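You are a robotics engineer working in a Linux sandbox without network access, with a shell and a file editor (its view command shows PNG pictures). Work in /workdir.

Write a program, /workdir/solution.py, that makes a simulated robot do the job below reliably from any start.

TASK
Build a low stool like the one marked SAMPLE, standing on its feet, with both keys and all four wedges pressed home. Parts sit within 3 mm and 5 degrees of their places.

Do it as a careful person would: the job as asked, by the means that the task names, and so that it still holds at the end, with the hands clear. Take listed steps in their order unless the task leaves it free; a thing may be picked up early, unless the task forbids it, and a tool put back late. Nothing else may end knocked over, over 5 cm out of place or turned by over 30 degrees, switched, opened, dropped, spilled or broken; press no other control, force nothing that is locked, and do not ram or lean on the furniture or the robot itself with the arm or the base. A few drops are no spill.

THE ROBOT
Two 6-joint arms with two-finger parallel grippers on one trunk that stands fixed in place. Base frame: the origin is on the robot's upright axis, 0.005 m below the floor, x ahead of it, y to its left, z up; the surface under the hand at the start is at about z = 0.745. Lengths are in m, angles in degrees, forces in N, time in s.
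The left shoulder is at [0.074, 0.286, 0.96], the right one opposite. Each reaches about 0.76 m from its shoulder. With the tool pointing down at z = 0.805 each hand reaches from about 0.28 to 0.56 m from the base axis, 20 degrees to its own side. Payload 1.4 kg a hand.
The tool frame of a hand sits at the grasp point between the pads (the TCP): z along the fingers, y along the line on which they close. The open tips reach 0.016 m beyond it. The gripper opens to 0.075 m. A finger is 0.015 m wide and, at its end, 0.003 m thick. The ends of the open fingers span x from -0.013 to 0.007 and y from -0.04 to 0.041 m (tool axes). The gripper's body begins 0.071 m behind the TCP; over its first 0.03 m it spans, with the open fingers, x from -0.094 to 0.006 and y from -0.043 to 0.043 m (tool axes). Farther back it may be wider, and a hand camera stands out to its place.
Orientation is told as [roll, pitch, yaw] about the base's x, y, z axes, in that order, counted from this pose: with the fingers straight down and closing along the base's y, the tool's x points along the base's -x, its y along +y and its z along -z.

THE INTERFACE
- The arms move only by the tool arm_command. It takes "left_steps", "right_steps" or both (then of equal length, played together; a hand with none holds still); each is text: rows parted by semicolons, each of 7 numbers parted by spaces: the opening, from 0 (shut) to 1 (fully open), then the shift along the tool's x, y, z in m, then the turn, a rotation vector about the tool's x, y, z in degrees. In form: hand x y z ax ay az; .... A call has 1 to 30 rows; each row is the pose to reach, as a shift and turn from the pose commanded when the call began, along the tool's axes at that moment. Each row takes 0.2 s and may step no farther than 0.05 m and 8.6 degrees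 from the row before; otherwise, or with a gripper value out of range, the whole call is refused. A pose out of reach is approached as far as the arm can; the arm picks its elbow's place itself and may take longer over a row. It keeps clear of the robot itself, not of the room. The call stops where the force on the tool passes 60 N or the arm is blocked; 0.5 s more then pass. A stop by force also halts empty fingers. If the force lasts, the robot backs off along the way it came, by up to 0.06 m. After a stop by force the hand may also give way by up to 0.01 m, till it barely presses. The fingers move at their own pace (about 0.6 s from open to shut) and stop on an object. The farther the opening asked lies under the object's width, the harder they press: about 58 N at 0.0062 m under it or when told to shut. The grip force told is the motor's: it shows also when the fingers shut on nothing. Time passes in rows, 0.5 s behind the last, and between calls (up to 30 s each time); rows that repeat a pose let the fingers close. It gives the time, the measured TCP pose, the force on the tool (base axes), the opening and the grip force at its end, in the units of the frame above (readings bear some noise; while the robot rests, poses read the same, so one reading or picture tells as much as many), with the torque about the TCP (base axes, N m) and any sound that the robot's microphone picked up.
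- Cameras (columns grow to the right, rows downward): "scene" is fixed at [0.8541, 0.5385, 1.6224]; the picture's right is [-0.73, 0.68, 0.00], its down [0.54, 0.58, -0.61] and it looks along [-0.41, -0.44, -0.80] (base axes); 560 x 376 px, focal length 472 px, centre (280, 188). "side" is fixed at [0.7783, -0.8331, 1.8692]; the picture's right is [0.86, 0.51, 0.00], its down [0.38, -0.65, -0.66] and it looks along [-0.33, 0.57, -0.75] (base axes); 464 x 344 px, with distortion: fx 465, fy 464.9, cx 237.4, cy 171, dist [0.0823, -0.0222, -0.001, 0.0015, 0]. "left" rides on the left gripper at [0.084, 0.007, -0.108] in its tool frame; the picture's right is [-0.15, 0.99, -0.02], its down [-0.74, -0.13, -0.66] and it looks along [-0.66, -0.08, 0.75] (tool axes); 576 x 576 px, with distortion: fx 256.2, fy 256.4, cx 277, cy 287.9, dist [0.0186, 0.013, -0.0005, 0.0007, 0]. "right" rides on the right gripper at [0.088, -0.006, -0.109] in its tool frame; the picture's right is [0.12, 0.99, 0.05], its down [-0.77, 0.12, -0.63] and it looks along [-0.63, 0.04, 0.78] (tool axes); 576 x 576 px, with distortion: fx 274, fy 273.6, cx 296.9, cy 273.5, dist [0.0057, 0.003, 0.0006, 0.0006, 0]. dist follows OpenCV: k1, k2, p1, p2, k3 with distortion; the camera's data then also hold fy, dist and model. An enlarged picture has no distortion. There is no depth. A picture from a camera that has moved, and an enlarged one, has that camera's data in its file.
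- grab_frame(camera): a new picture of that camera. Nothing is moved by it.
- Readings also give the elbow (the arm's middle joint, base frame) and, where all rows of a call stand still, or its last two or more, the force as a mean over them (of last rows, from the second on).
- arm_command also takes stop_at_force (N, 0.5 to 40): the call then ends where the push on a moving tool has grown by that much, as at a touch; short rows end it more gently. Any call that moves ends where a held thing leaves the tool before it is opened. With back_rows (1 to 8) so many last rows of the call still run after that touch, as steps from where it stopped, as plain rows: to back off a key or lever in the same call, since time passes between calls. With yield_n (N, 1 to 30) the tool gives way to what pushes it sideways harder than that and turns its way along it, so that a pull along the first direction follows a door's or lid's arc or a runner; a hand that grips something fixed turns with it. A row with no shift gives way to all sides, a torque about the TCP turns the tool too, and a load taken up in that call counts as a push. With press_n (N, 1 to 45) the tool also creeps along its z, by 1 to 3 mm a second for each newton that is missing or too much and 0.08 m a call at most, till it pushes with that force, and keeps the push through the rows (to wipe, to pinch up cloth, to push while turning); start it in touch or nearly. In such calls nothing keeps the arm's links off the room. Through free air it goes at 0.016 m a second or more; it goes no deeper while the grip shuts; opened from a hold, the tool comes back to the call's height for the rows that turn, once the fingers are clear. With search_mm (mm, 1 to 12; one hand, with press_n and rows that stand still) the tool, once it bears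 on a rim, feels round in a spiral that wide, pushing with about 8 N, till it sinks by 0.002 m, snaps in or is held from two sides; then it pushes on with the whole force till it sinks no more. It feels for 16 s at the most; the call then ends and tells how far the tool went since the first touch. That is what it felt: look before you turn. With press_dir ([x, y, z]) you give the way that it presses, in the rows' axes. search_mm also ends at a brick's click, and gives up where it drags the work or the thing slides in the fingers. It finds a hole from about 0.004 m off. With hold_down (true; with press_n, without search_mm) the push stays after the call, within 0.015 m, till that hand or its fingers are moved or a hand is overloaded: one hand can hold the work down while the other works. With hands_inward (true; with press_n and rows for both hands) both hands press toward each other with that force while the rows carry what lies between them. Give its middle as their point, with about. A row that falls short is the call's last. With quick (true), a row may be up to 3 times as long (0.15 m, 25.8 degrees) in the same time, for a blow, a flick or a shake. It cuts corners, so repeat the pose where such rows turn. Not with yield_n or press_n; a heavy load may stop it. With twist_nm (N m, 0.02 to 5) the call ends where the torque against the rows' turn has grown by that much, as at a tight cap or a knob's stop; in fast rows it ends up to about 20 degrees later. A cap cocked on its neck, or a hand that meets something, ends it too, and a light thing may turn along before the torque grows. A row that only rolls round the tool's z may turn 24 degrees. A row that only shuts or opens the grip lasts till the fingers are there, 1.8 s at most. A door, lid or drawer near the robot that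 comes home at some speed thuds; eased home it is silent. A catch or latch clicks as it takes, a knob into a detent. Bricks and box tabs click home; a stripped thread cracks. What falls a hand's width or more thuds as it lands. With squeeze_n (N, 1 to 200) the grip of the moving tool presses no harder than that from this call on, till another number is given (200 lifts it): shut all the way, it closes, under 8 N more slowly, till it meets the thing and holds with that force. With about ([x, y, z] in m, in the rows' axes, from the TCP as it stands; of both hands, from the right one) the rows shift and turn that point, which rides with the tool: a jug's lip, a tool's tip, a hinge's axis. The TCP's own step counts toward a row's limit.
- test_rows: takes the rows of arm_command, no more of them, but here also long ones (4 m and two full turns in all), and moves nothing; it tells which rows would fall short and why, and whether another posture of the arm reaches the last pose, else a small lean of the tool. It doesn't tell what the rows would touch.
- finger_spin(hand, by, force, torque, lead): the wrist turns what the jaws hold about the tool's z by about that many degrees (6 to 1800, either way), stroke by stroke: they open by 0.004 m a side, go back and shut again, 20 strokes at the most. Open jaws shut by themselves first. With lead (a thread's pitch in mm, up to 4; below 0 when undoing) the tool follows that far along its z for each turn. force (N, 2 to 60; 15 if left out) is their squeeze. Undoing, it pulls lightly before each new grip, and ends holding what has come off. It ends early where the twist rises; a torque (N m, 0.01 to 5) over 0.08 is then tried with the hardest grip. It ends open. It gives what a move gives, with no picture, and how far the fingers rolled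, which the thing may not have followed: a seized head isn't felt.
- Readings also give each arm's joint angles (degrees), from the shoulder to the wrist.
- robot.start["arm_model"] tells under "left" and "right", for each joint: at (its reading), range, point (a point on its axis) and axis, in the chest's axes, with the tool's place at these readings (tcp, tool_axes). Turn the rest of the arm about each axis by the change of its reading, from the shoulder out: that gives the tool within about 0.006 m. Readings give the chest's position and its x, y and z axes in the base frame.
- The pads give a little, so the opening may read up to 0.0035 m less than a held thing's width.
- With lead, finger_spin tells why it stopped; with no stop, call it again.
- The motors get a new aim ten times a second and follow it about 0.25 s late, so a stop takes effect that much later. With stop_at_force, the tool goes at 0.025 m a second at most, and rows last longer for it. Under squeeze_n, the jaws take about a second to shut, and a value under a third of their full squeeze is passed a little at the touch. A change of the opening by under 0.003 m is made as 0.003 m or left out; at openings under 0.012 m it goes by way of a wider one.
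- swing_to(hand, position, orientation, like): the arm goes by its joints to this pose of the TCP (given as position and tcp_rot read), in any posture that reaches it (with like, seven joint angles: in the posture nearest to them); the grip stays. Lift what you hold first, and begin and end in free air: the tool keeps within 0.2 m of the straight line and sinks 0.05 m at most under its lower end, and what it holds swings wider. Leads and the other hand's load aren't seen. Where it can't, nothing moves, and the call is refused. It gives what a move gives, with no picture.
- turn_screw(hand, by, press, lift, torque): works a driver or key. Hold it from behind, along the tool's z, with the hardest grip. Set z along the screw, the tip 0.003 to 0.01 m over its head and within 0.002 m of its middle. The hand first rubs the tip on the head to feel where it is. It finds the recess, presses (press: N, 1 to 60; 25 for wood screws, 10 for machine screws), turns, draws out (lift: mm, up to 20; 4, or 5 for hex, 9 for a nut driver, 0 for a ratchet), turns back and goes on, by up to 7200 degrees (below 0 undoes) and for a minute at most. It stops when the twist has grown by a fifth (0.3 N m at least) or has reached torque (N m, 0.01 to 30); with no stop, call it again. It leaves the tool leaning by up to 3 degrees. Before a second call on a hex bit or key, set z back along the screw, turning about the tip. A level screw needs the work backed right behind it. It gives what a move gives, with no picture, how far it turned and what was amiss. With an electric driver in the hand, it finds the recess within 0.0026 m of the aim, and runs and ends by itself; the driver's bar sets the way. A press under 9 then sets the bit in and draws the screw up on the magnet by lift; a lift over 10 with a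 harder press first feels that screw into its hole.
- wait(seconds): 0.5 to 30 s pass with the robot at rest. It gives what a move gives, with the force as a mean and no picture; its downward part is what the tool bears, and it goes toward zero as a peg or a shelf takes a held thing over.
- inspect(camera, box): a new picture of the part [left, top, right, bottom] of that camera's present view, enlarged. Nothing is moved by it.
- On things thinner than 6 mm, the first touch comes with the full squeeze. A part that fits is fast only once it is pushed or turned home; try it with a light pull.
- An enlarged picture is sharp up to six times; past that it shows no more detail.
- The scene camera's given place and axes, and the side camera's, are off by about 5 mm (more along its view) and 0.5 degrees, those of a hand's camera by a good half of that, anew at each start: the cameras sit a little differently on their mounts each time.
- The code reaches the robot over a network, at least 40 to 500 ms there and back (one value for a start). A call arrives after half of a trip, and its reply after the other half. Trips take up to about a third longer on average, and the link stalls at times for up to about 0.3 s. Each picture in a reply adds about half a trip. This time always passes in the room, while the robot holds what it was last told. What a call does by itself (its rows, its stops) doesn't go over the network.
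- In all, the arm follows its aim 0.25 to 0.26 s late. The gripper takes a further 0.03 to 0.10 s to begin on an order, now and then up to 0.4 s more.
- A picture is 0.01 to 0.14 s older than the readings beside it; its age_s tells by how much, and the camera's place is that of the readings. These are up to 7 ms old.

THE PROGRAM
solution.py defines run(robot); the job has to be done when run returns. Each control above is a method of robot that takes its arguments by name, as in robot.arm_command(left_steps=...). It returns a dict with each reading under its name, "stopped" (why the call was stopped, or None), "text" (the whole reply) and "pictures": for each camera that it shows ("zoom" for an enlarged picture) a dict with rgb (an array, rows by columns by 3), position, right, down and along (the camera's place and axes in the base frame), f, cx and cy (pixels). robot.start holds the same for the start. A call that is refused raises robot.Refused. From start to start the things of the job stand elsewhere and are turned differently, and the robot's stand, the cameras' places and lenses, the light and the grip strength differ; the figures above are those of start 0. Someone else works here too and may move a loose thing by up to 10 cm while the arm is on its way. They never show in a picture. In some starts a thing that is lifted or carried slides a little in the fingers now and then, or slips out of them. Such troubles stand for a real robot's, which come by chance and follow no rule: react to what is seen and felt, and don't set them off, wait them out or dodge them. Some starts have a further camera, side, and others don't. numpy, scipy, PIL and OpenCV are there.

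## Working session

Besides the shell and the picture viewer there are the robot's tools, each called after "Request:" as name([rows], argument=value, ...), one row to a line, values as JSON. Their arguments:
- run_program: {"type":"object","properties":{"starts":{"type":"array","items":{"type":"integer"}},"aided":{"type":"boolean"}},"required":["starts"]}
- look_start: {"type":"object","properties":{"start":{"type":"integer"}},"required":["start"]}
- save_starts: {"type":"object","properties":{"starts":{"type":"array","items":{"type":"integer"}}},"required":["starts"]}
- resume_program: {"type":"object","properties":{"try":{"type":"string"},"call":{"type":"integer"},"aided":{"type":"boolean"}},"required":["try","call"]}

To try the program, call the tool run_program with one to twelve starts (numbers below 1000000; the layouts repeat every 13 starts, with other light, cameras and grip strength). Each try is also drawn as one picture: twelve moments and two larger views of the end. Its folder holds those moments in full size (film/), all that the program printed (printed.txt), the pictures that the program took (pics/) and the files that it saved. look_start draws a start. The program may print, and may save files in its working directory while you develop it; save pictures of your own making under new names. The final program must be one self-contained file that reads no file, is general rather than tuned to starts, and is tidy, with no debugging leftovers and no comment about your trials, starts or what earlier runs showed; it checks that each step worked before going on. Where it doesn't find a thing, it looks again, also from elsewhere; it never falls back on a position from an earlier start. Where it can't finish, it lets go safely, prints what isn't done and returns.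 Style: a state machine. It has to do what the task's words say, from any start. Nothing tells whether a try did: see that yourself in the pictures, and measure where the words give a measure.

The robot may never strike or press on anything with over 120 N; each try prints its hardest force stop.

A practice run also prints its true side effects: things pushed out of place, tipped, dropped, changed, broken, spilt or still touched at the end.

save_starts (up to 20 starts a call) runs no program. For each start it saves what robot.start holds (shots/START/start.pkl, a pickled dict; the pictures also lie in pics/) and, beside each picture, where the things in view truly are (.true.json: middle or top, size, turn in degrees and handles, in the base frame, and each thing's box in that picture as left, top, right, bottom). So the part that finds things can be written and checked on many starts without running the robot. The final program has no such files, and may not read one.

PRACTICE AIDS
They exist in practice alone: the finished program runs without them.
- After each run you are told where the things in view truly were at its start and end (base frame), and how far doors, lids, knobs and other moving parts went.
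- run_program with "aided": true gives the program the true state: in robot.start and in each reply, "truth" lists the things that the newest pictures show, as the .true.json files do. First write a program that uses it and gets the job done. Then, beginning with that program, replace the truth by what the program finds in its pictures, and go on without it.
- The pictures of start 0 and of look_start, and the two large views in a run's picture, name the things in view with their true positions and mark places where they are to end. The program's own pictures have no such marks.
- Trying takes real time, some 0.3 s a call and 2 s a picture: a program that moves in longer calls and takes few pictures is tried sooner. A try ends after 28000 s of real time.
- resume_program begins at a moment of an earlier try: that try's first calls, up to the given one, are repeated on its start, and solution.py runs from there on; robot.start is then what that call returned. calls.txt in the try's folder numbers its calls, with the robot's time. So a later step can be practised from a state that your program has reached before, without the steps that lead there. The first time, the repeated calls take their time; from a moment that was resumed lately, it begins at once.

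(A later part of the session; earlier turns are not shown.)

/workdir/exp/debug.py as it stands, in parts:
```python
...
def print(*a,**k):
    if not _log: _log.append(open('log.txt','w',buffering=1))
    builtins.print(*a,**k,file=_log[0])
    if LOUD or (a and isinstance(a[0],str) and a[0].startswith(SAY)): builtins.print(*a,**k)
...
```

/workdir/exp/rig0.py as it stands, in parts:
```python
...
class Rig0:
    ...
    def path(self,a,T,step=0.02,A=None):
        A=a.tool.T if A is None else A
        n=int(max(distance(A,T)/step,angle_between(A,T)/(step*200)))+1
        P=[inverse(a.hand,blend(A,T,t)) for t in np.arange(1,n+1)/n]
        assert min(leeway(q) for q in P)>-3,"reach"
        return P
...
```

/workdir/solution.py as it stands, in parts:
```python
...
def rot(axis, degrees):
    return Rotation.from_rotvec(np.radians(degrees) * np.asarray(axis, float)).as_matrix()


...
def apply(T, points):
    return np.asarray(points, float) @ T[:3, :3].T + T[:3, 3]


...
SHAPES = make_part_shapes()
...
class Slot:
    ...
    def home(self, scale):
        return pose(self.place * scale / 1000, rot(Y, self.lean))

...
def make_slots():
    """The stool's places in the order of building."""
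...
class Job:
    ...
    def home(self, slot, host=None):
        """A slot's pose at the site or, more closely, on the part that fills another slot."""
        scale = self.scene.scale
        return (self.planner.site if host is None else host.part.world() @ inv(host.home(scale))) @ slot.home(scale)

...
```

Request:
run_program(starts=[137,138,139,140,141,142,143,144,145,146,147,148], aided=false)

```text
start 137: the program ran to its end; ended at 1256 s after 857 calls; force stops 0; side effects: none; picture: runs/116_start137/film.png
truly, at the start (base frame, m): stool stretcher middle [0.419, -0.132, 0.768], turned -80.0 degrees; stool end middle [0.663, -0.306, 0.824], turned -75.0 degrees; stool foot middle [0.592, -0.036, 0.758], turned 42.0 degrees; seat board middle [0.455, 0.182, 0.755], turned 19.0 degrees; tusk key middle [0.544, -0.368, 0.782], turned -75.0 degrees; stool end middle [0.683, -0.382, 0.824], turned -75.0 degrees; stool foot middle [0.325, 0.428, 0.758], turned -53.0 degrees; seat board middle [0.477, 0.288, 0.755], turned 26.0 degrees; tusk key middle [0.56, -0.425, 0.782], turned -75.0 degrees; tenon wedge middle [0.48, -0.336, 0.772], turned -75.0 degrees; tenon wedge middle [0.492, -0.382, 0.772], turned -75.0 degrees; tenon wedge middle [0.504, -0.429, 0.772], turned -75.0 degrees; tenon wedge middle [0.516, -0.475, 0.772], turned -75.0 degrees
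truly, at the end (base frame, m): stool stretcher middle [0.456, -0.091, 0.823], turned -70.0 degrees; stool end middle [0.424, -0.002, 0.826], turned -70.0 degrees; stool foot middle [0.488, -0.18, 0.758], turned 110.0 degrees; seat board middle [0.424, -0.102, 0.888], turned -70.0 degrees; tusk key middle [0.418, 0.014, 0.836], turned 109.0 degrees; stool end middle [0.488, -0.18, 0.826], turned -70.0 degrees; stool foot middle [0.424, -0.002, 0.758], turned -70.0 degrees; seat board middle [0.487, -0.079, 0.888], turned -70.0 degrees; tusk key middle [0.494, -0.195, 0.837], turned -70.0 degrees; tenon wedge middle [0.392, -0.014, 0.901], turned -70.0 degrees; tenon wedge middle [0.455, 0.009, 0.901], turned -70.0 degrees; tenon wedge middle [0.456, -0.191, 0.901], turned -70.0 degrees; tenon wedge middle [0.519, -0.168, 0.901], turned -69.0 degrees
Setback in clear_site: the stretcher isn't where it should be
Done: the stool is built.

start 138: the program ran to its end; ended at 1201 s after 804 calls; force stops 0; side effects: none; picture: runs/116_start138/film.png
truly, at the start (base frame, m): stool stretcher middle [0.503, 0.099, 0.756], turned 1.0 degrees; stool end middle [0.613, -0.252, 0.808], turned -86.0 degrees; stool foot middle [0.543, -0.023, 0.747], turned -147.0 degrees; seat board middle [0.621, 0.526, 0.744], turned -153.0 degrees; tusk key middle [0.484, -0.29, 0.769], turned -86.0 degrees; stool end middle [0.618, -0.327, 0.808], turned -86.0 degrees; stool foot middle [0.437, 0.168, 0.747], turned 99.0 degrees; seat board middle [0.496, 0.314, 0.744], turned -145.0 degrees; tusk key middle [0.487, -0.346, 0.769], turned -86.0 degrees; tenon wedge middle [0.429, -0.25, 0.76], turned -86.0 degrees; tenon wedge middle [0.432, -0.295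, 0.76], turned -86.0 degrees; tenon wedge middle [0.435, -0.339, 0.76], turned -86.0 degrees; tenon wedge middle [0.439, -0.384, 0.76], turned -86.0 degrees
truly, at the end (base frame, m): stool stretcher middle [0.443, -0.035, 0.808], turned 90.0 degrees; stool end middle [0.442, 0.054, 0.81], turned -89.0 degrees; stool foot middle [0.442, 0.055, 0.747], turned -89.0 degrees; seat board middle [0.475, -0.035, 0.869], turned 90.0 degrees; tusk key middle [0.442, 0.07, 0.821], turned -89.0 degrees; stool end middle [0.443, -0.124, 0.81], turned -90.0 degrees; stool foot middle [0.443, -0.124, 0.747], turned 90.0 degrees; seat board middle [0.411, -0.035, 0.869], turned 91.0 degrees; tusk key middle [0.443, -0.139, 0.82], turned 90.0 degrees; tenon wedge middle [0.41, 0.054, 0.881], turned -89.0 degrees; tenon wedge middle [0.474, 0.055, 0.881], turned -89.0 degrees; tenon wedge middle [0.411, -0.124, 0.881], turned -90.0 degrees; tenon wedge middle [0.475, -0.123, 0.881], turned -89.0 degrees
Done: the stool is built.

start 139: the program ran to its end; ended at 1195 s after 876 calls; force stops 0; side effects: none; picture: runs/116_start139/film.png
truly, at the start (base frame, m): stool stretcher middle [0.499, -0.057, 0.756], turned 94.0 degrees; stool end middle [0.617, -0.261, 0.808], turned -86.0 degrees; stool foot middle [0.632, 0.052, 0.746], turned -91.0 degrees; seat board middle [0.513, 0.24, 0.743], turned 12.0 degrees; tusk key middle [0.488, -0.298, 0.769], turned -86.0 degrees; stool end middle [0.622, -0.336, 0.808], turned -86.0 degrees; stool foot middle [0.519, 0.444, 0.746], turned -89.0 degrees; seat board middle [0.504, 0.338, 0.743], turned 0.0 degrees; tusk key middle [0.492, -0.355, 0.769], turned -86.0 degrees; tenon wedge middle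 [0.433, -0.258, 0.759], turned -86.0 degrees; tenon wedge middle [0.436, -0.303, 0.759], turned -86.0 degrees; tenon wedge middle [0.439, -0.348, 0.759], turned -86.0 degrees; tenon wedge middle [0.442, -0.393, 0.759], turned -86.0 degrees
truly, at the end (base frame, m): stool stretcher middle [0.44, -0.043, 0.808], turned 90.0 degrees; stool end middle [0.44, 0.046, 0.81], turned -90.0 degrees; stool foot middle [0.44, -0.132, 0.746], turned -90.0 degrees; seat board middle [0.472, -0.043, 0.869], turned -90.0 degrees; tusk key middle [0.44, 0.062, 0.82], turned -90.0 degrees; stool end middle [0.44, -0.132, 0.81], turned -90.0 degrees; stool foot middle [0.44, 0.046, 0.746], turned -89.0 degrees; seat board middle [0.408, -0.043, 0.869], turned -90.0 degrees; tusk key middle [0.44, -0.148, 0.821], turned 90.0 degrees; tenon wedge middle [0.408, 0.046, 0.882], turned -90.0 degrees; tenon wedge middle [0.472, 0.046, 0.882], turned -90.0 degrees; tenon wedge middle [0.408, -0.132, 0.882], turned -91.0 degrees; tenon wedge middle [0.472, -0.132, 0.882], turned -90.0 degrees
Setback in clear_site: the foot isn't where it should be
Done: the stool is built.

start 140: the program ran to its end; ended at 1284 s after 920 calls; force stops 0; side effects: none; picture: runs/116_start140/film.png
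truly, at the start (base frame, m): stool stretcher middle [0.677, -0.047, 0.77], turned -178.0 degrees; stool end middle [0.603, -0.165, 0.822], turned -83.0 degrees; stool foot middle [0.489, 0.077, 0.76], turned 97.0 degrees; seat board middle [0.437, 0.258, 0.758], turned 31.0 degrees; tusk key middle [0.476, -0.21, 0.783], turned -83.0 degrees; stool end middle [0.612, -0.24, 0.822], turned -83.0 degrees; stool foot middle [0.543, 0.604, 0.76], turned 161.0 degrees; seat board middle [0.549, 0.447, 0.758], turned -156.0 degrees; tusk key middle [0.483, -0.266, 0.783], turned -83.0 degrees; tenon wedge middle [0.42, -0.172, 0.774], turned -83.0 degrees; tenon wedge middle [0.425, -0.217, 0.774], turned -83.0 degrees; tenon wedge middle [0.43, -0.262, 0.774], turned -83.0 degrees; tenon wedge middle [0.436, -0.306, 0.774], turned -83.0 degrees
truly, at the end (base frame, m): stool stretcher middle [0.422, -0.005, 0.822], turned -82.0 degrees; stool end middle [0.409, 0.083, 0.824], turned -82.0 degrees; stool foot middle [0.409, 0.084, 0.76], turned 98.0 degrees; seat board middle [0.391, -0.01, 0.883], turned -82.0 degrees; tusk key middle [0.407, 0.099, 0.835], turned -82.0 degrees; stool end middle [0.435, -0.094, 0.824], turned -82.0 degrees; stool foot middle [0.436, -0.094, 0.76], turned 99.0 degrees; seat board middle [0.454, -0.001, 0.883], turned 98.0 degrees; tusk key middle [0.437, -0.11, 0.834], turned 99.0 degrees; tenon wedge middle [0.378, 0.078, 0.896], turned -82.0 degrees; tenon wedge middle [0.441, 0.087, 0.896], turned -82.0 degrees; tenon wedge middle [0.404, -0.098, 0.896], turned -82.0 degrees; tenon wedge middle [0.467, -0.089, 0.896], turned -81.0 degrees
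Setback in fetch_part: the board isn't where it should be
Setback in fetch_part: stopped in row 6 (left hand): the held thing left the tool; the commanded pose is now the measured one
Done: the stool is built.

start 141: the program ran to its end; ended at 1327 s after 940 calls; force stops 0; side effects: none; picture: runs/116_start141/film.png
truly, at the start (base frame, m): stool stretcher middle [0.477, -0.211, 0.766], turned 86.0 degrees; stool end middle [0.511, -0.432, 0.82], turned -99.0 degrees; stool foot middle [0.599, -0.16, 0.757], turned -30.0 degrees; seat board middle [0.527, 0.081, 0.754], turned -23.0 degrees; tusk key middle [0.377, -0.44, 0.78], turned -99.0 degrees; stool end middle [0.499, -0.508, 0.82], turned -99.0 degrees; stool foot middle [0.63, 0.293, 0.757], turned -147.0 degrees; seat board middle [0.537, 0.191, 0.754], turned -14.0 degrees; tusk key middle [0.368, -0.498, 0.78], turned -99.0 degrees; tenon wedge middle [0.331, -0.387, 0.77], turned -99.0 degrees; tenon wedge middle [0.324, -0.433, 0.77], turned -99.0 degrees; tenon wedge middle [0.317, -0.479, 0.77], turned -99.0 degrees; tenon wedge middle [0.31, -0.525, 0.77], turned -99.0 degrees
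truly, at the end (base frame, m): stool stretcher middle [0.399, -0.165, 0.82], turned 80.0 degrees; stool end middle [0.415, -0.075, 0.822], turned -100.0 degrees; stool foot middle [0.415, -0.075, 0.757], turned -100.0 degrees; seat board middle [0.431, -0.171, 0.883], turned -100.0 degrees; tusk key middle [0.418, -0.059, 0.833], turned 80.0 degrees; stool end middle [0.384, -0.256, 0.822], turned 80.0 degrees; stool foot middle [0.383, -0.255, 0.757], turned -100.0 degrees; seat board middle [0.367, -0.16, 0.883], turned -100.0 degrees; tusk key middle [0.381, -0.272, 0.833], turned 80.0 degrees; tenon wedge middle [0.382, -0.069, 0.896], turned -100.0 degrees; tenon wedge middle [0.447, -0.081, 0.896], turned -100.0 degrees; tenon wedge middle [0.351, -0.25, 0.896], turned -100.0 degrees; tenon wedge middle [0.416, -0.261, 0.896], turned -100.0 degrees
Setback in clear_site: stopped in row 6 (right hand): the held thing left the tool; the commanded pose is now the measured one
Setback in clear_site: stopped in row 8 (left hand): the held thing left the tool; the commanded pose is now the measured one
Setback in clear_site: the foot isn't where it should be
Done: the stool is built.

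start 142: the program ran to its end; ended at 1148 s after 883 calls; force stops 0; side effects: none; picture: runs/116_start142/film.png
truly, at the start (base frame, m): stool stretcher middle [0.467, -0.015, 0.752], turned -82.0 degrees; stool end middle [0.596, -0.25, 0.806], turned -93.0 degrees; stool foot middle [0.582, 0.079, 0.742], turned 60.0 degrees; seat board middle [0.536, 0.236, 0.739], turned -10.0 degrees; tusk key middle [0.464, -0.273, 0.765], turned -93.0 degrees; stool end middle [0.592, -0.328, 0.806], turned -93.0 degrees; stool foot middle [0.572, 0.483, 0.742], turned -81.0 degrees; seat board middle [0.549, 0.358, 0.739], turned -3.0 degrees; tusk key middle [0.461, -0.331, 0.765], turned -93.0 degrees; tenon wedge middle [0.413, -0.224, 0.756], turned -93.0 degrees; tenon wedge middle [0.411, -0.271, 0.756], turned -93.0 degrees; tenon wedge middle [0.408, -0.317, 0.756], turned -93.0 degrees; tenon wedge middle [0.406, -0.364, 0.756], turned -93.0 degrees
truly, at the end (base frame, m): stool stretcher middle [0.457, -0.045, 0.806], turned -90.0 degrees; stool end middle [0.457, 0.047, 0.808], turned -90.0 degrees; stool foot middle [0.457, -0.138, 0.742], turned 90.0 degrees; seat board middle [0.424, -0.045, 0.869], turned -90.0 degrees; tusk key middle [0.456, 0.063, 0.818], turned -90.0 degrees; stool end middle [0.457, -0.138, 0.808], turned -90.0 degrees; stool foot middle [0.457, 0.047, 0.742], turned -90.0 degrees; seat board middle [0.49, -0.045, 0.869], turned -90.0 degrees; tusk key middle [0.457, -0.154, 0.818], turned 90.0 degrees; tenon wedge middle [0.424, 0.046, 0.882], turned -91.0 degrees; tenon wedge middle [0.49, 0.047, 0.882], turned -89.0 degrees; tenon wedge middle [0.424, -0.138, 0.882], turned -90.0 degrees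; tenon wedge middle [0.49, -0.138, 0.882], turned -90.0 degrees
Setback in clear_site: the foot isn't where it should be
Done: the stool is built.

start 143: the program ran to its end; ended at 1319 s after 1015 calls; force stops 0; side effects: none; picture: runs/116_start143/film.png
truly, at the start (base frame, m): stool stretcher middle [0.498, -0.254, 0.767], turned 179.0 degrees; stool end middle [0.473, -0.36, 0.822], turned -96.0 degrees; stool foot middle [0.365, 0.092, 0.757], turned -157.0 degrees; seat board middle [0.44, -0.082, 0.754], turned 40.0 degrees; tusk key middle [0.341, -0.376, 0.78], turned -96.0 degrees; stool end middle [0.465, -0.439, 0.822], turned -96.0 degrees; stool foot middle [0.546, 0.133, 0.757], turned 173.0 degrees; seat board middle [0.358, 0.399, 0.754], turned 81.0 degrees; tusk key middle [0.334, -0.435, 0.78], turned -96.0 degrees; tenon wedge middle [0.291, -0.324, 0.771], turned -96.0 degrees; tenon wedge middle [0.286, -0.371, 0.771], turned -96.0 degrees; tenon wedge middle [0.281, -0.418, 0.771], turned -96.0 degrees; tenon wedge middle [0.276, -0.466, 0.771], turned -96.0 degrees
truly, at the end (base frame, m): stool stretcher middle [0.368, -0.09, 0.822], turned -89.0 degrees; stool end middle [0.366, 0.004, 0.824], turned -90.0 degrees; stool foot middle [0.367, 0.005, 0.757], turned -89.0 degrees; seat board middle [0.402, -0.089, 0.886], turned 91.0 degrees; tusk key middle [0.366, 0.021, 0.835], turned 91.0 degrees; stool end middle [0.369, -0.184, 0.824], turned -90.0 degrees; stool foot middle [0.369, -0.183, 0.757], turned -90.0 degrees; seat board middle [0.334, -0.09, 0.886], turned -89.0 degrees; tusk key middle [0.37, -0.2, 0.835], turned 91.0 degrees; tenon wedge middle [0.333, 0.004, 0.899], turned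 -90.0 degrees; tenon wedge middle [0.4, 0.005, 0.899], turned 91.0 degrees; tenon wedge middle [0.336, -0.184, 0.899], turned -90.0 degrees; tenon wedge middle [0.403, -0.183, 0.899], turned -90.0 degrees
Setback in fetch_part: stopped in row 6 (left hand): the held thing left the tool; the commanded pose is now the measured one
Setback in fetch_part: stopped in row 6 (left hand): the held thing left the tool; the commanded pose is now the measured one
Setback in lay_board: stopped in row 6 (left hand): the held thing left the tool; the commanded pose is now the measured one
Done: the stool is built.

start 144: the program ran to its end; ended at 1347 s after 904 calls; force stops 0; side effects: none; picture: runs/116_start144/film.png
truly, at the start (base frame, m): stool stretcher middle [0.504, -0.264, 0.759], turned -7.0 degrees; stool end middle [0.541, -0.368, 0.812], turned -95.0 degrees; stool foot middle [0.591, -0.017, 0.75], turned 129.0 degrees; seat board middle [0.538, 0.144, 0.747], turned 3.0 degrees; tusk key middle [0.407, -0.385, 0.772], turned -95.0 degrees; stool end middle [0.534, -0.443, 0.812], turned -95.0 degrees; stool foot middle [0.631, 0.421, 0.75], turned 98.0 degrees; seat board middle [0.588, 0.245, 0.747], turned 165.0 degrees; tusk key middle [0.402, -0.441, 0.772], turned -95.0 degrees; tenon wedge middle [0.36, -0.336, 0.763], turned -95.0 degrees; tenon wedge middle [0.356, -0.381, 0.763], turned -95.0 degrees; tenon wedge middle [0.351, -0.426, 0.763], turned -95.0 degrees; tenon wedge middle [0.347, -0.471, 0.763], turned -95.0 degrees
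truly, at the end (base frame, m): stool stretcher middle [0.427, -0.12, 0.811], turned 90.0 degrees; stool end middle [0.427, -0.031, 0.814], turned -90.0 degrees; stool foot middle [0.427, -0.03, 0.75], turned 90.0 degrees; seat board middle [0.395, -0.12, 0.873], turned -90.0 degrees; tusk key middle [0.427, -0.015, 0.824], turned 90.0 degrees; stool end middle [0.427, -0.21, 0.814], turned 90.0 degrees; stool foot middle [0.427, -0.21, 0.75], turned 90.0 degrees; seat board middle [0.459, -0.121, 0.873], turned 90.0 degrees; tusk key middle [0.427, -0.226, 0.824], turned -90.0 degrees; tenon wedge middle [0.395, -0.031, 0.886], turned -90.0 degrees; tenon wedge middle [0.46, -0.031, 0.886], turned -90.0 degrees; tenon wedge middle [0.395, -0.21, 0.886], turned -91.0 degrees; tenon wedge middle [0.459, -0.21, 0.886], turned -90.0 degrees
Done: the stool is built.

start 145: the program ran to its end; ended at 1156 s after 834 calls; force stops 0; side effects: none; picture: runs/116_start145/film.png
truly, at the start (base frame, m): stool stretcher middle [0.605, 0.14, 0.758], turned -99.0 degrees; stool end middle [0.622, -0.1, 0.81], turned -83.0 degrees; stool foot middle [0.477, 0.062, 0.748], turned 9.0 degrees; seat board middle [0.53, 0.407, 0.746], turned 35.0 degrees; tusk key middle [0.495, -0.144, 0.771], turned -83.0 degrees; stool end middle [0.631, -0.173, 0.81], turned -83.0 degrees; stool foot middle [0.385, 0.656, 0.748], turned -111.0 degrees; seat board middle [0.493, 0.553, 0.746], turned 12.0 degrees; tusk key middle [0.501, -0.2, 0.771], turned -83.0 degrees; tenon wedge middle [0.439, -0.107, 0.761], turned -83.0 degrees; tenon wedge middle [0.444, -0.152, 0.761], turned -83.0 degrees; tenon wedge middle [0.449, -0.196, 0.761], turned -83.0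 degrees; tenon wedge middle [0.455, -0.24, 0.761], turned -83.0 degrees
truly, at the end (base frame, m): stool stretcher middle [0.441, 0.061, 0.809], turned 99.0 degrees; stool end middle [0.428, 0.149, 0.811], turned -80.0 degrees; stool foot middle [0.428, 0.149, 0.748], turned 100.0 degrees; seat board middle [0.41, 0.056, 0.87], turned -81.0 degrees; tusk key middle [0.425, 0.164, 0.822], turned -81.0 degrees; stool end middle [0.455, -0.026, 0.811], turned -80.0 degrees; stool foot middle [0.455, -0.026, 0.748], turned -80.0 degrees; seat board middle [0.472, 0.067, 0.87], turned -81.0 degrees; tusk key middle [0.457, -0.041, 0.82], turned 100.0 degrees; tenon wedge middle [0.397, 0.143, 0.882], turned -81.0 degrees; tenon wedge middle [0.459, 0.154, 0.882], turned -80.0 degrees; tenon wedge middle [0.423, -0.031, 0.882], turned -81.0 degrees; tenon wedge middle [0.486, -0.02, 0.882], turned -79.0 degrees
Done: the stool is built.

start 146: the program ran to its end; ended at 1053 s after 846 calls; force stops 0; side effects: none; picture: runs/116_start146/film.png
truly, at the start (base frame, m): stool stretcher middle [0.446, 0.048, 0.755], turned -151.0 degrees; stool end middle [0.485, -0.203, 0.808], turned -94.0 degrees; stool foot middle [0.546, 0.198, 0.745], turned -137.0 degrees; seat board middle [0.441, 0.336, 0.743], turned -4.0 degrees; tusk key middle [0.352, -0.224, 0.768], turned -94.0 degrees; stool end middle [0.48, -0.279, 0.808], turned -94.0 degrees; stool foot middle [0.512, 0.515, 0.745], turned 66.0 degrees; seat board middle [0.441, 0.434, 0.743], turned 174.0 degrees; tusk key middle [0.349, -0.281, 0.768], turned -94.0 degrees; tenon wedge middle [0.303, -0.175, 0.759], turned -94.0 degrees; tenon wedge middle [0.3, -0.221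, 0.759], turned -94.0 degrees; tenon wedge middle [0.297, -0.267, 0.759], turned -94.0 degrees; tenon wedge middle [0.294, -0.313, 0.759], turned -94.0 degrees
truly, at the end (base frame, m): stool stretcher middle [0.348, 0.001, 0.808], turned -88.0 degrees; stool end middle [0.345, 0.092, 0.81], turned -88.0 degrees; stool foot middle [0.351, -0.089, 0.745], turned -88.0 degrees; seat board middle [0.315, 0.0, 0.87], turned -88.0 degrees; tusk key middle [0.344, 0.108, 0.821], turned -88.0 degrees; stool end middle [0.351, -0.089, 0.81], turned -88.0 degrees; stool foot middle [0.345, 0.092, 0.745], turned 92.0 degrees; seat board middle [0.38, 0.002, 0.87], turned 92.0 degrees; tusk key middle [0.351, -0.106, 0.821], turned -88.0 degrees; tenon wedge middle [0.312, 0.091, 0.883], turned -88.0 degrees; tenon wedge middle [0.377, 0.093, 0.883], turned -88.0 degrees; tenon wedge middle [0.319, -0.09, 0.883], turned -89.0 degrees; tenon wedge middle [0.383, -0.089, 0.883], turned -88.0 degrees
Done: the stool is built.

start 147: the program ran to its end; ended at 1167 s after 913 calls; force stops 0; side effects: none; picture: runs/116_start147/film.png
truly, at the start (base frame, m): stool stretcher middle [0.63, 0.028, 0.763], turned -162.0 degrees; stool end middle [0.637, -0.086, 0.816], turned -77.0 degrees; stool foot middle [0.438, 0.346, 0.754], turned 0.0 degrees; seat board middle [0.516, 0.183, 0.751], turned 0.0 degrees; tusk key middle [0.516, -0.144, 0.777], turned -77.0 degrees; stool end middle [0.654, -0.16, 0.816], turned -77.0 degrees; stool foot middle [0.404, 0.596, 0.754], turned -36.0 degrees; seat board middle [0.438, 0.502, 0.751], turned 26.0 degrees; tusk key middle [0.528, -0.199, 0.777], turned -77.0 degrees; tenon wedge middle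 [0.455, -0.112, 0.767], turned -77.0 degrees; tenon wedge middle [0.465, -0.156, 0.767], turned -77.0 degrees; tenon wedge middle [0.475, -0.201, 0.767], turned -77.0 degrees; tenon wedge middle [0.485, -0.245, 0.767], turned -77.0 degrees
truly, at the end (base frame, m): stool stretcher middle [0.423, 0.117, 0.816], turned -80.0 degrees; stool end middle [0.408, 0.206, 0.818], turned -80.0 degrees; stool foot middle [0.439, 0.028, 0.754], turned -80.0 degrees; seat board middle [0.455, 0.123, 0.878], turned -80.0 degrees; tusk key middle [0.405, 0.222, 0.828], turned -81.0 degrees; stool end middle [0.439, 0.029, 0.818], turned -80.0 degrees; stool foot middle [0.408, 0.206, 0.754], turned -80.0 degrees; seat board middle [0.392, 0.111, 0.878], turned -80.0 degrees; tusk key middle [0.442, 0.013, 0.828], turned 101.0 degrees; tenon wedge middle [0.377, 0.2, 0.89], turned -80.0 degrees; tenon wedge middle [0.407, 0.023, 0.89], turned -80.0 degrees; tenon wedge middle [0.44, 0.211, 0.89], turned -80.0 degrees; tenon wedge middle [0.47, 0.034, 0.89], turned -79.0 degrees
Setback in fetch_part: stopped in row 6 (left hand): the held thing left the tool; the commanded pose is now the measured one
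Done: the stool is built.

start 148: the program ran to its end; ended at 1207 s after 986 calls; force stops 0; side effects: none; picture: runs/116_start148/film.png
truly, at the start (base frame, m): stool stretcher middle [0.44, -0.108, 0.757], turned -17.0 degrees; stool end middle [0.493, -0.332, 0.81], turned -97.0 degrees; stool foot middle [0.463, 0.048, 0.748], turned 77.0 degrees; seat board middle [0.459, 0.22, 0.745], turned -4.0 degrees; tusk key middle [0.359, -0.345, 0.77], turned -97.0 degrees; stool end middle [0.484, -0.406, 0.81], turned -97.0 degrees; stool foot middle [0.369, 0.403, 0.748], turned -16.0 degrees; seat board middle [0.542, 0.289, 0.745], turned -3.0 degrees; tusk key middle [0.352, -0.401, 0.77], turned -97.0 degrees; tenon wedge middle [0.313, -0.295, 0.761], turned -97.0 degrees; tenon wedge middle [0.307, -0.34, 0.761], turned -97.0 degrees; tenon wedge middle [0.302, -0.384, 0.761], turned -97.0 degrees; tenon wedge middle [0.297, -0.429, 0.761], turned -97.0 degrees
truly, at the end (base frame, m): stool stretcher middle [0.384, -0.103, 0.809], turned 91.0 degrees; stool end middle [0.383, -0.014, 0.812], turned -89.0 degrees; stool foot middle [0.386, -0.192, 0.748], turned 91.0 degrees; seat board middle [0.352, -0.104, 0.871], turned -89.0 degrees; tusk key middle [0.383, 0.002, 0.822], turned -89.0 degrees; stool end middle [0.385, -0.193, 0.812], turned 91.0 degrees; stool foot middle [0.382, -0.013, 0.748], turned -89.0 degrees; seat board middle [0.416, -0.103, 0.871], turned -89.0 degrees; tusk key middle [0.386, -0.208, 0.822], turned 91.0 degrees; tenon wedge middle [0.351, -0.014, 0.883], turned -88.0 degrees; tenon wedge middle [0.415, -0.013, 0.883], turned -89.0 degrees; tenon wedge middle [0.353, -0.193, 0.883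], turned -90.0 degrees; tenon wedge middle [0.417, -0.192, 0.883], turned -89.0 degrees
Setback in lay_board: the board isn't where it should be
Setback in lay_board: the board isn't where it should be
Done: the stool is built.
```

```bash
cd /workdir && cat > /tmp/chk.py <<'EOF'
import sys; sys.path.insert(0,'/workdir')
from solution import *
D='''137 s456,-91,823 e424,-2,826 f488,-180,758 b424,-102,888 k418,14,836 e488,-180,826 f424,-2,758 b487,-79,888 k494,-195,837 w392,-14,901 w455,9,901 w456,-191,901 w519,-168,901
138 s443,-35,808 e442,54,810 f442,55,747 b475,-35,869 k442,70,821 e443,-124,810 f443,-124,747 b411,-35,869 k443,-139,820 w410,54,881 w474,55,881 w411,-124,881 w475,-123,881
139 s440,-43,808 e440,46,810 f440,-132,746 b472,-43,869 k440,62,820 e440,-132,810 f440,46,746 b408,-43,869 k440,-148,821 w408,46,882 w472,46,882 w408,-132,882 w472,-132,882
140 s422,-5,822 e409,83,824 f409,84,760 b391,-10,883 k407,99,835 e435,-94,824 f436,-94,760 b454,-1,883 k437,-110,834 w378,78,896 w441,87,896 w404,-98,896 w467,-89,896
141 s399,-165,820 e415,-75,822 f415,-75,757 b431,-171,883 k418,-59,833 e384,-256,822 f383,-255,757 b367,-160,883 k381,-272,833 w382,-69,896 w447,-81,896 w351,-250,896 w416,-261,896
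142 s457,-45,806 e457,47,808 f457,-138,742 b424,-45,869 k456,63,818 e457,-138,808 f457,47,742 b490,-45,869 k457,-154,818 w424,46,882 w490,47,882 w424,-138,882 w490,-138,882
143 s368,-90,822 e366,4,824 f367,5,757 b402,-89,886 k366,21,835 e369,-184,824 f369,-183,757 b334,-90,886 k370,-200,835 w333,4,899 w400,5,899 w336,-184,899 w403,-183,899
144 s427,-120,811 e427,-31,814 f427,-30,750 b395,-120,873 k427,-15,824 e427,-210,814 f427,-210,750 b459,-121,873 k427,-226,824 w395,-31,886 w460,-31,886 w395,-210,886 w459,-210,886
145 s441,61,809 e428,149,811 f428,149,748 b410,56,870 k425,164,822 e455,-26,811 f455,-26,748 b472,67,870 k457,-41,820 w397,143,882 w459,154,882 w423,-31,882 w486,-20,882
146 s348,1,808 e345,92,810 f351,-89,745 b315,0,870 k344,108,821 e351,-89,810 f345,92,745 b380,2,870 k351,-106,821 w312,91,883 w377,93,883 w319,-90,883 w383,-89,883
147 s423,117,816 e408,206,818 f439,28,754 b455,123,878 k405,222,828 e439,29,818 f408,206,754 b392,111,878 k442,13,828 w377,200,890 w407,23,890 w440,211,890 w470,34,890
148 s384,-103,809 e383,-14,812 f386,-192,748 b352,-104,871 k383,2,822 e385,-193,812 f382,-13,748 b416,-103,871 k386,-208,822 w351,-14,883 w415,-13,883 w353,-193,883 w417,-192,883'''
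N=[(s.kind[0],1000*apply(s.home(1.0),SHAPES[s.kind].middle)) for s in make_slots()]
for l in D.split('\n'):
    n,*it=l.split(); K=[i[0] for i in it]; P=np.array([i[1:].split(',') for i in it],float)
    e=P[[k=='e' for k in K]]; R=rot(Z,math.degrees(math.atan2(*(e[1]-e[0])[1::-1]))); L=(P-P.mean(0))@R
    c=np.mean([p for _,p in N],0); Q=np.array([min((p-c for k2,p in N if k2==k),key=lambda q:np.linalg.norm(q-x)) for k,x in zip(K,L)])
    s=(L*Q).sum()/(Q*Q).sum(); d=np.linalg.norm(L-s*Q,axis=1); print(n,'scale %.3f worst %.1f mm (%s)'%(s,d.max(),K[d.argmax()]))
EOF
python3 /tmp/chk.py; cmp solution.py solution_v16.py && cmp solution.py runs/116_start148/solution.py && echo "solution.py is the tried file"; sed -n 1,32p solution.py; grep -n -i "start [0-9]\|practice\|earlier run\|todo\|debug\|imwrite\|np.save" solution.py; grep -n "print(" solution.py
```

```text
137 scale 0.993 worst 1.0 mm (k)
138 scale 0.936 worst 1.0 mm (f)
139 scale 0.939 worst 0.9 mm (k)
140 scale 0.942 worst 1.2 mm (k)
141 scale 0.965 worst 1.0 mm (f)
142 scale 0.972 worst 1.4 mm (k)
143 scale 0.989 worst 0.9 mm (f)
144 scale 0.944 worst 1.0 mm (s)
145 scale 0.930 worst 1.8 mm (k)
146 scale 0.956 worst 1.0 mm (w)
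147 scale 0.947 worst 1.1 mm (k)
148 scale 0.941 worst 1.3 mm (f)
solution.py is the tried file
"""Build a knock-down stool like the sample, with two soft arms and plain cameras.

A model of the scene holds the poses of all parts, of both tools and of the cameras, with their uncertainty. Each
picture corrects it by matching the model's edges, so the hands are steered by what is seen, not by their readings.

The state machine (Job) works in this order:
  1. find all parts, choose a site that both arms reach, clear it and set the two feet on it;
  2. stand the first end in its foot and hold it, while the other hand threads the stretcher into it;
  3. stand the second end in its foot, slide it over the stretcher and push the frame shut;
  4. start both keys in the stretcher's slots and press them home;
  5. lay both boards over the ends' tenons;
  6. start the four wedges and press them till they snap;
  7. inspect the stool, put the hands away and report.
Every step is checked by a look or by touch. After a setback the hands are freed, lost parts are searched for, and
the work goes on from what is found.
"""

import collections
import contextlib
import copy
import functools
import itertools
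import math

import cv2
import numpy as np
from scipy.spatial import ConvexHull
from scipy.spatial.transform import Rotation

# ----------------------------------------------------------------------------
# Poses (4 x 4 matrices)
# ----------------------------------------------------------------------------
2154:    def footprint(self, kind, T):
2161:        return plan_gaps(self.footprint(kind, T), T[None], [self.zone_solid()])[0] < 0.012
2214:        spots, outline = flat_poses(x, y, self.rig.floor(), yaw) @ lie, self.footprint(kind, T)
2339:                        & (self.on_bench(self.footprint(kind, start), spots) > 0))
2367:        others, outline, arms = self.waiting(self.slots[0], layout, part), self.footprint(kind, start), rig.free_arms()
2721:                print("Setback in %s: %s" % (state.__name__, setback))
2997:                print("Setback in letting go: %s" % setback)
3016:        print("Not done; %s." % "; ".join(lines) if lines else "Done: the stool is built.")
```

View /workdir/runs/116_start143/film.png

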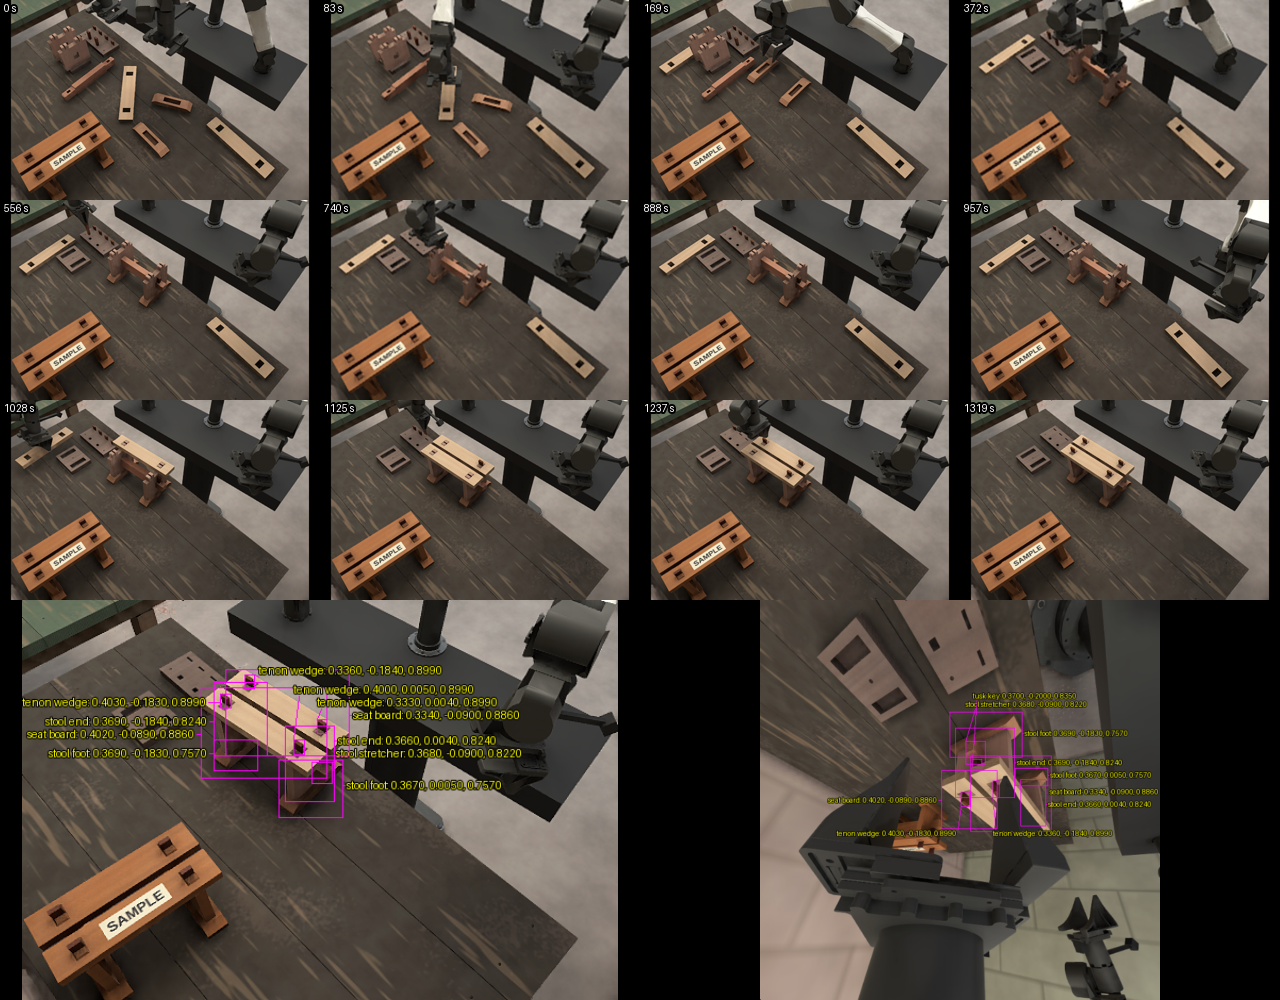

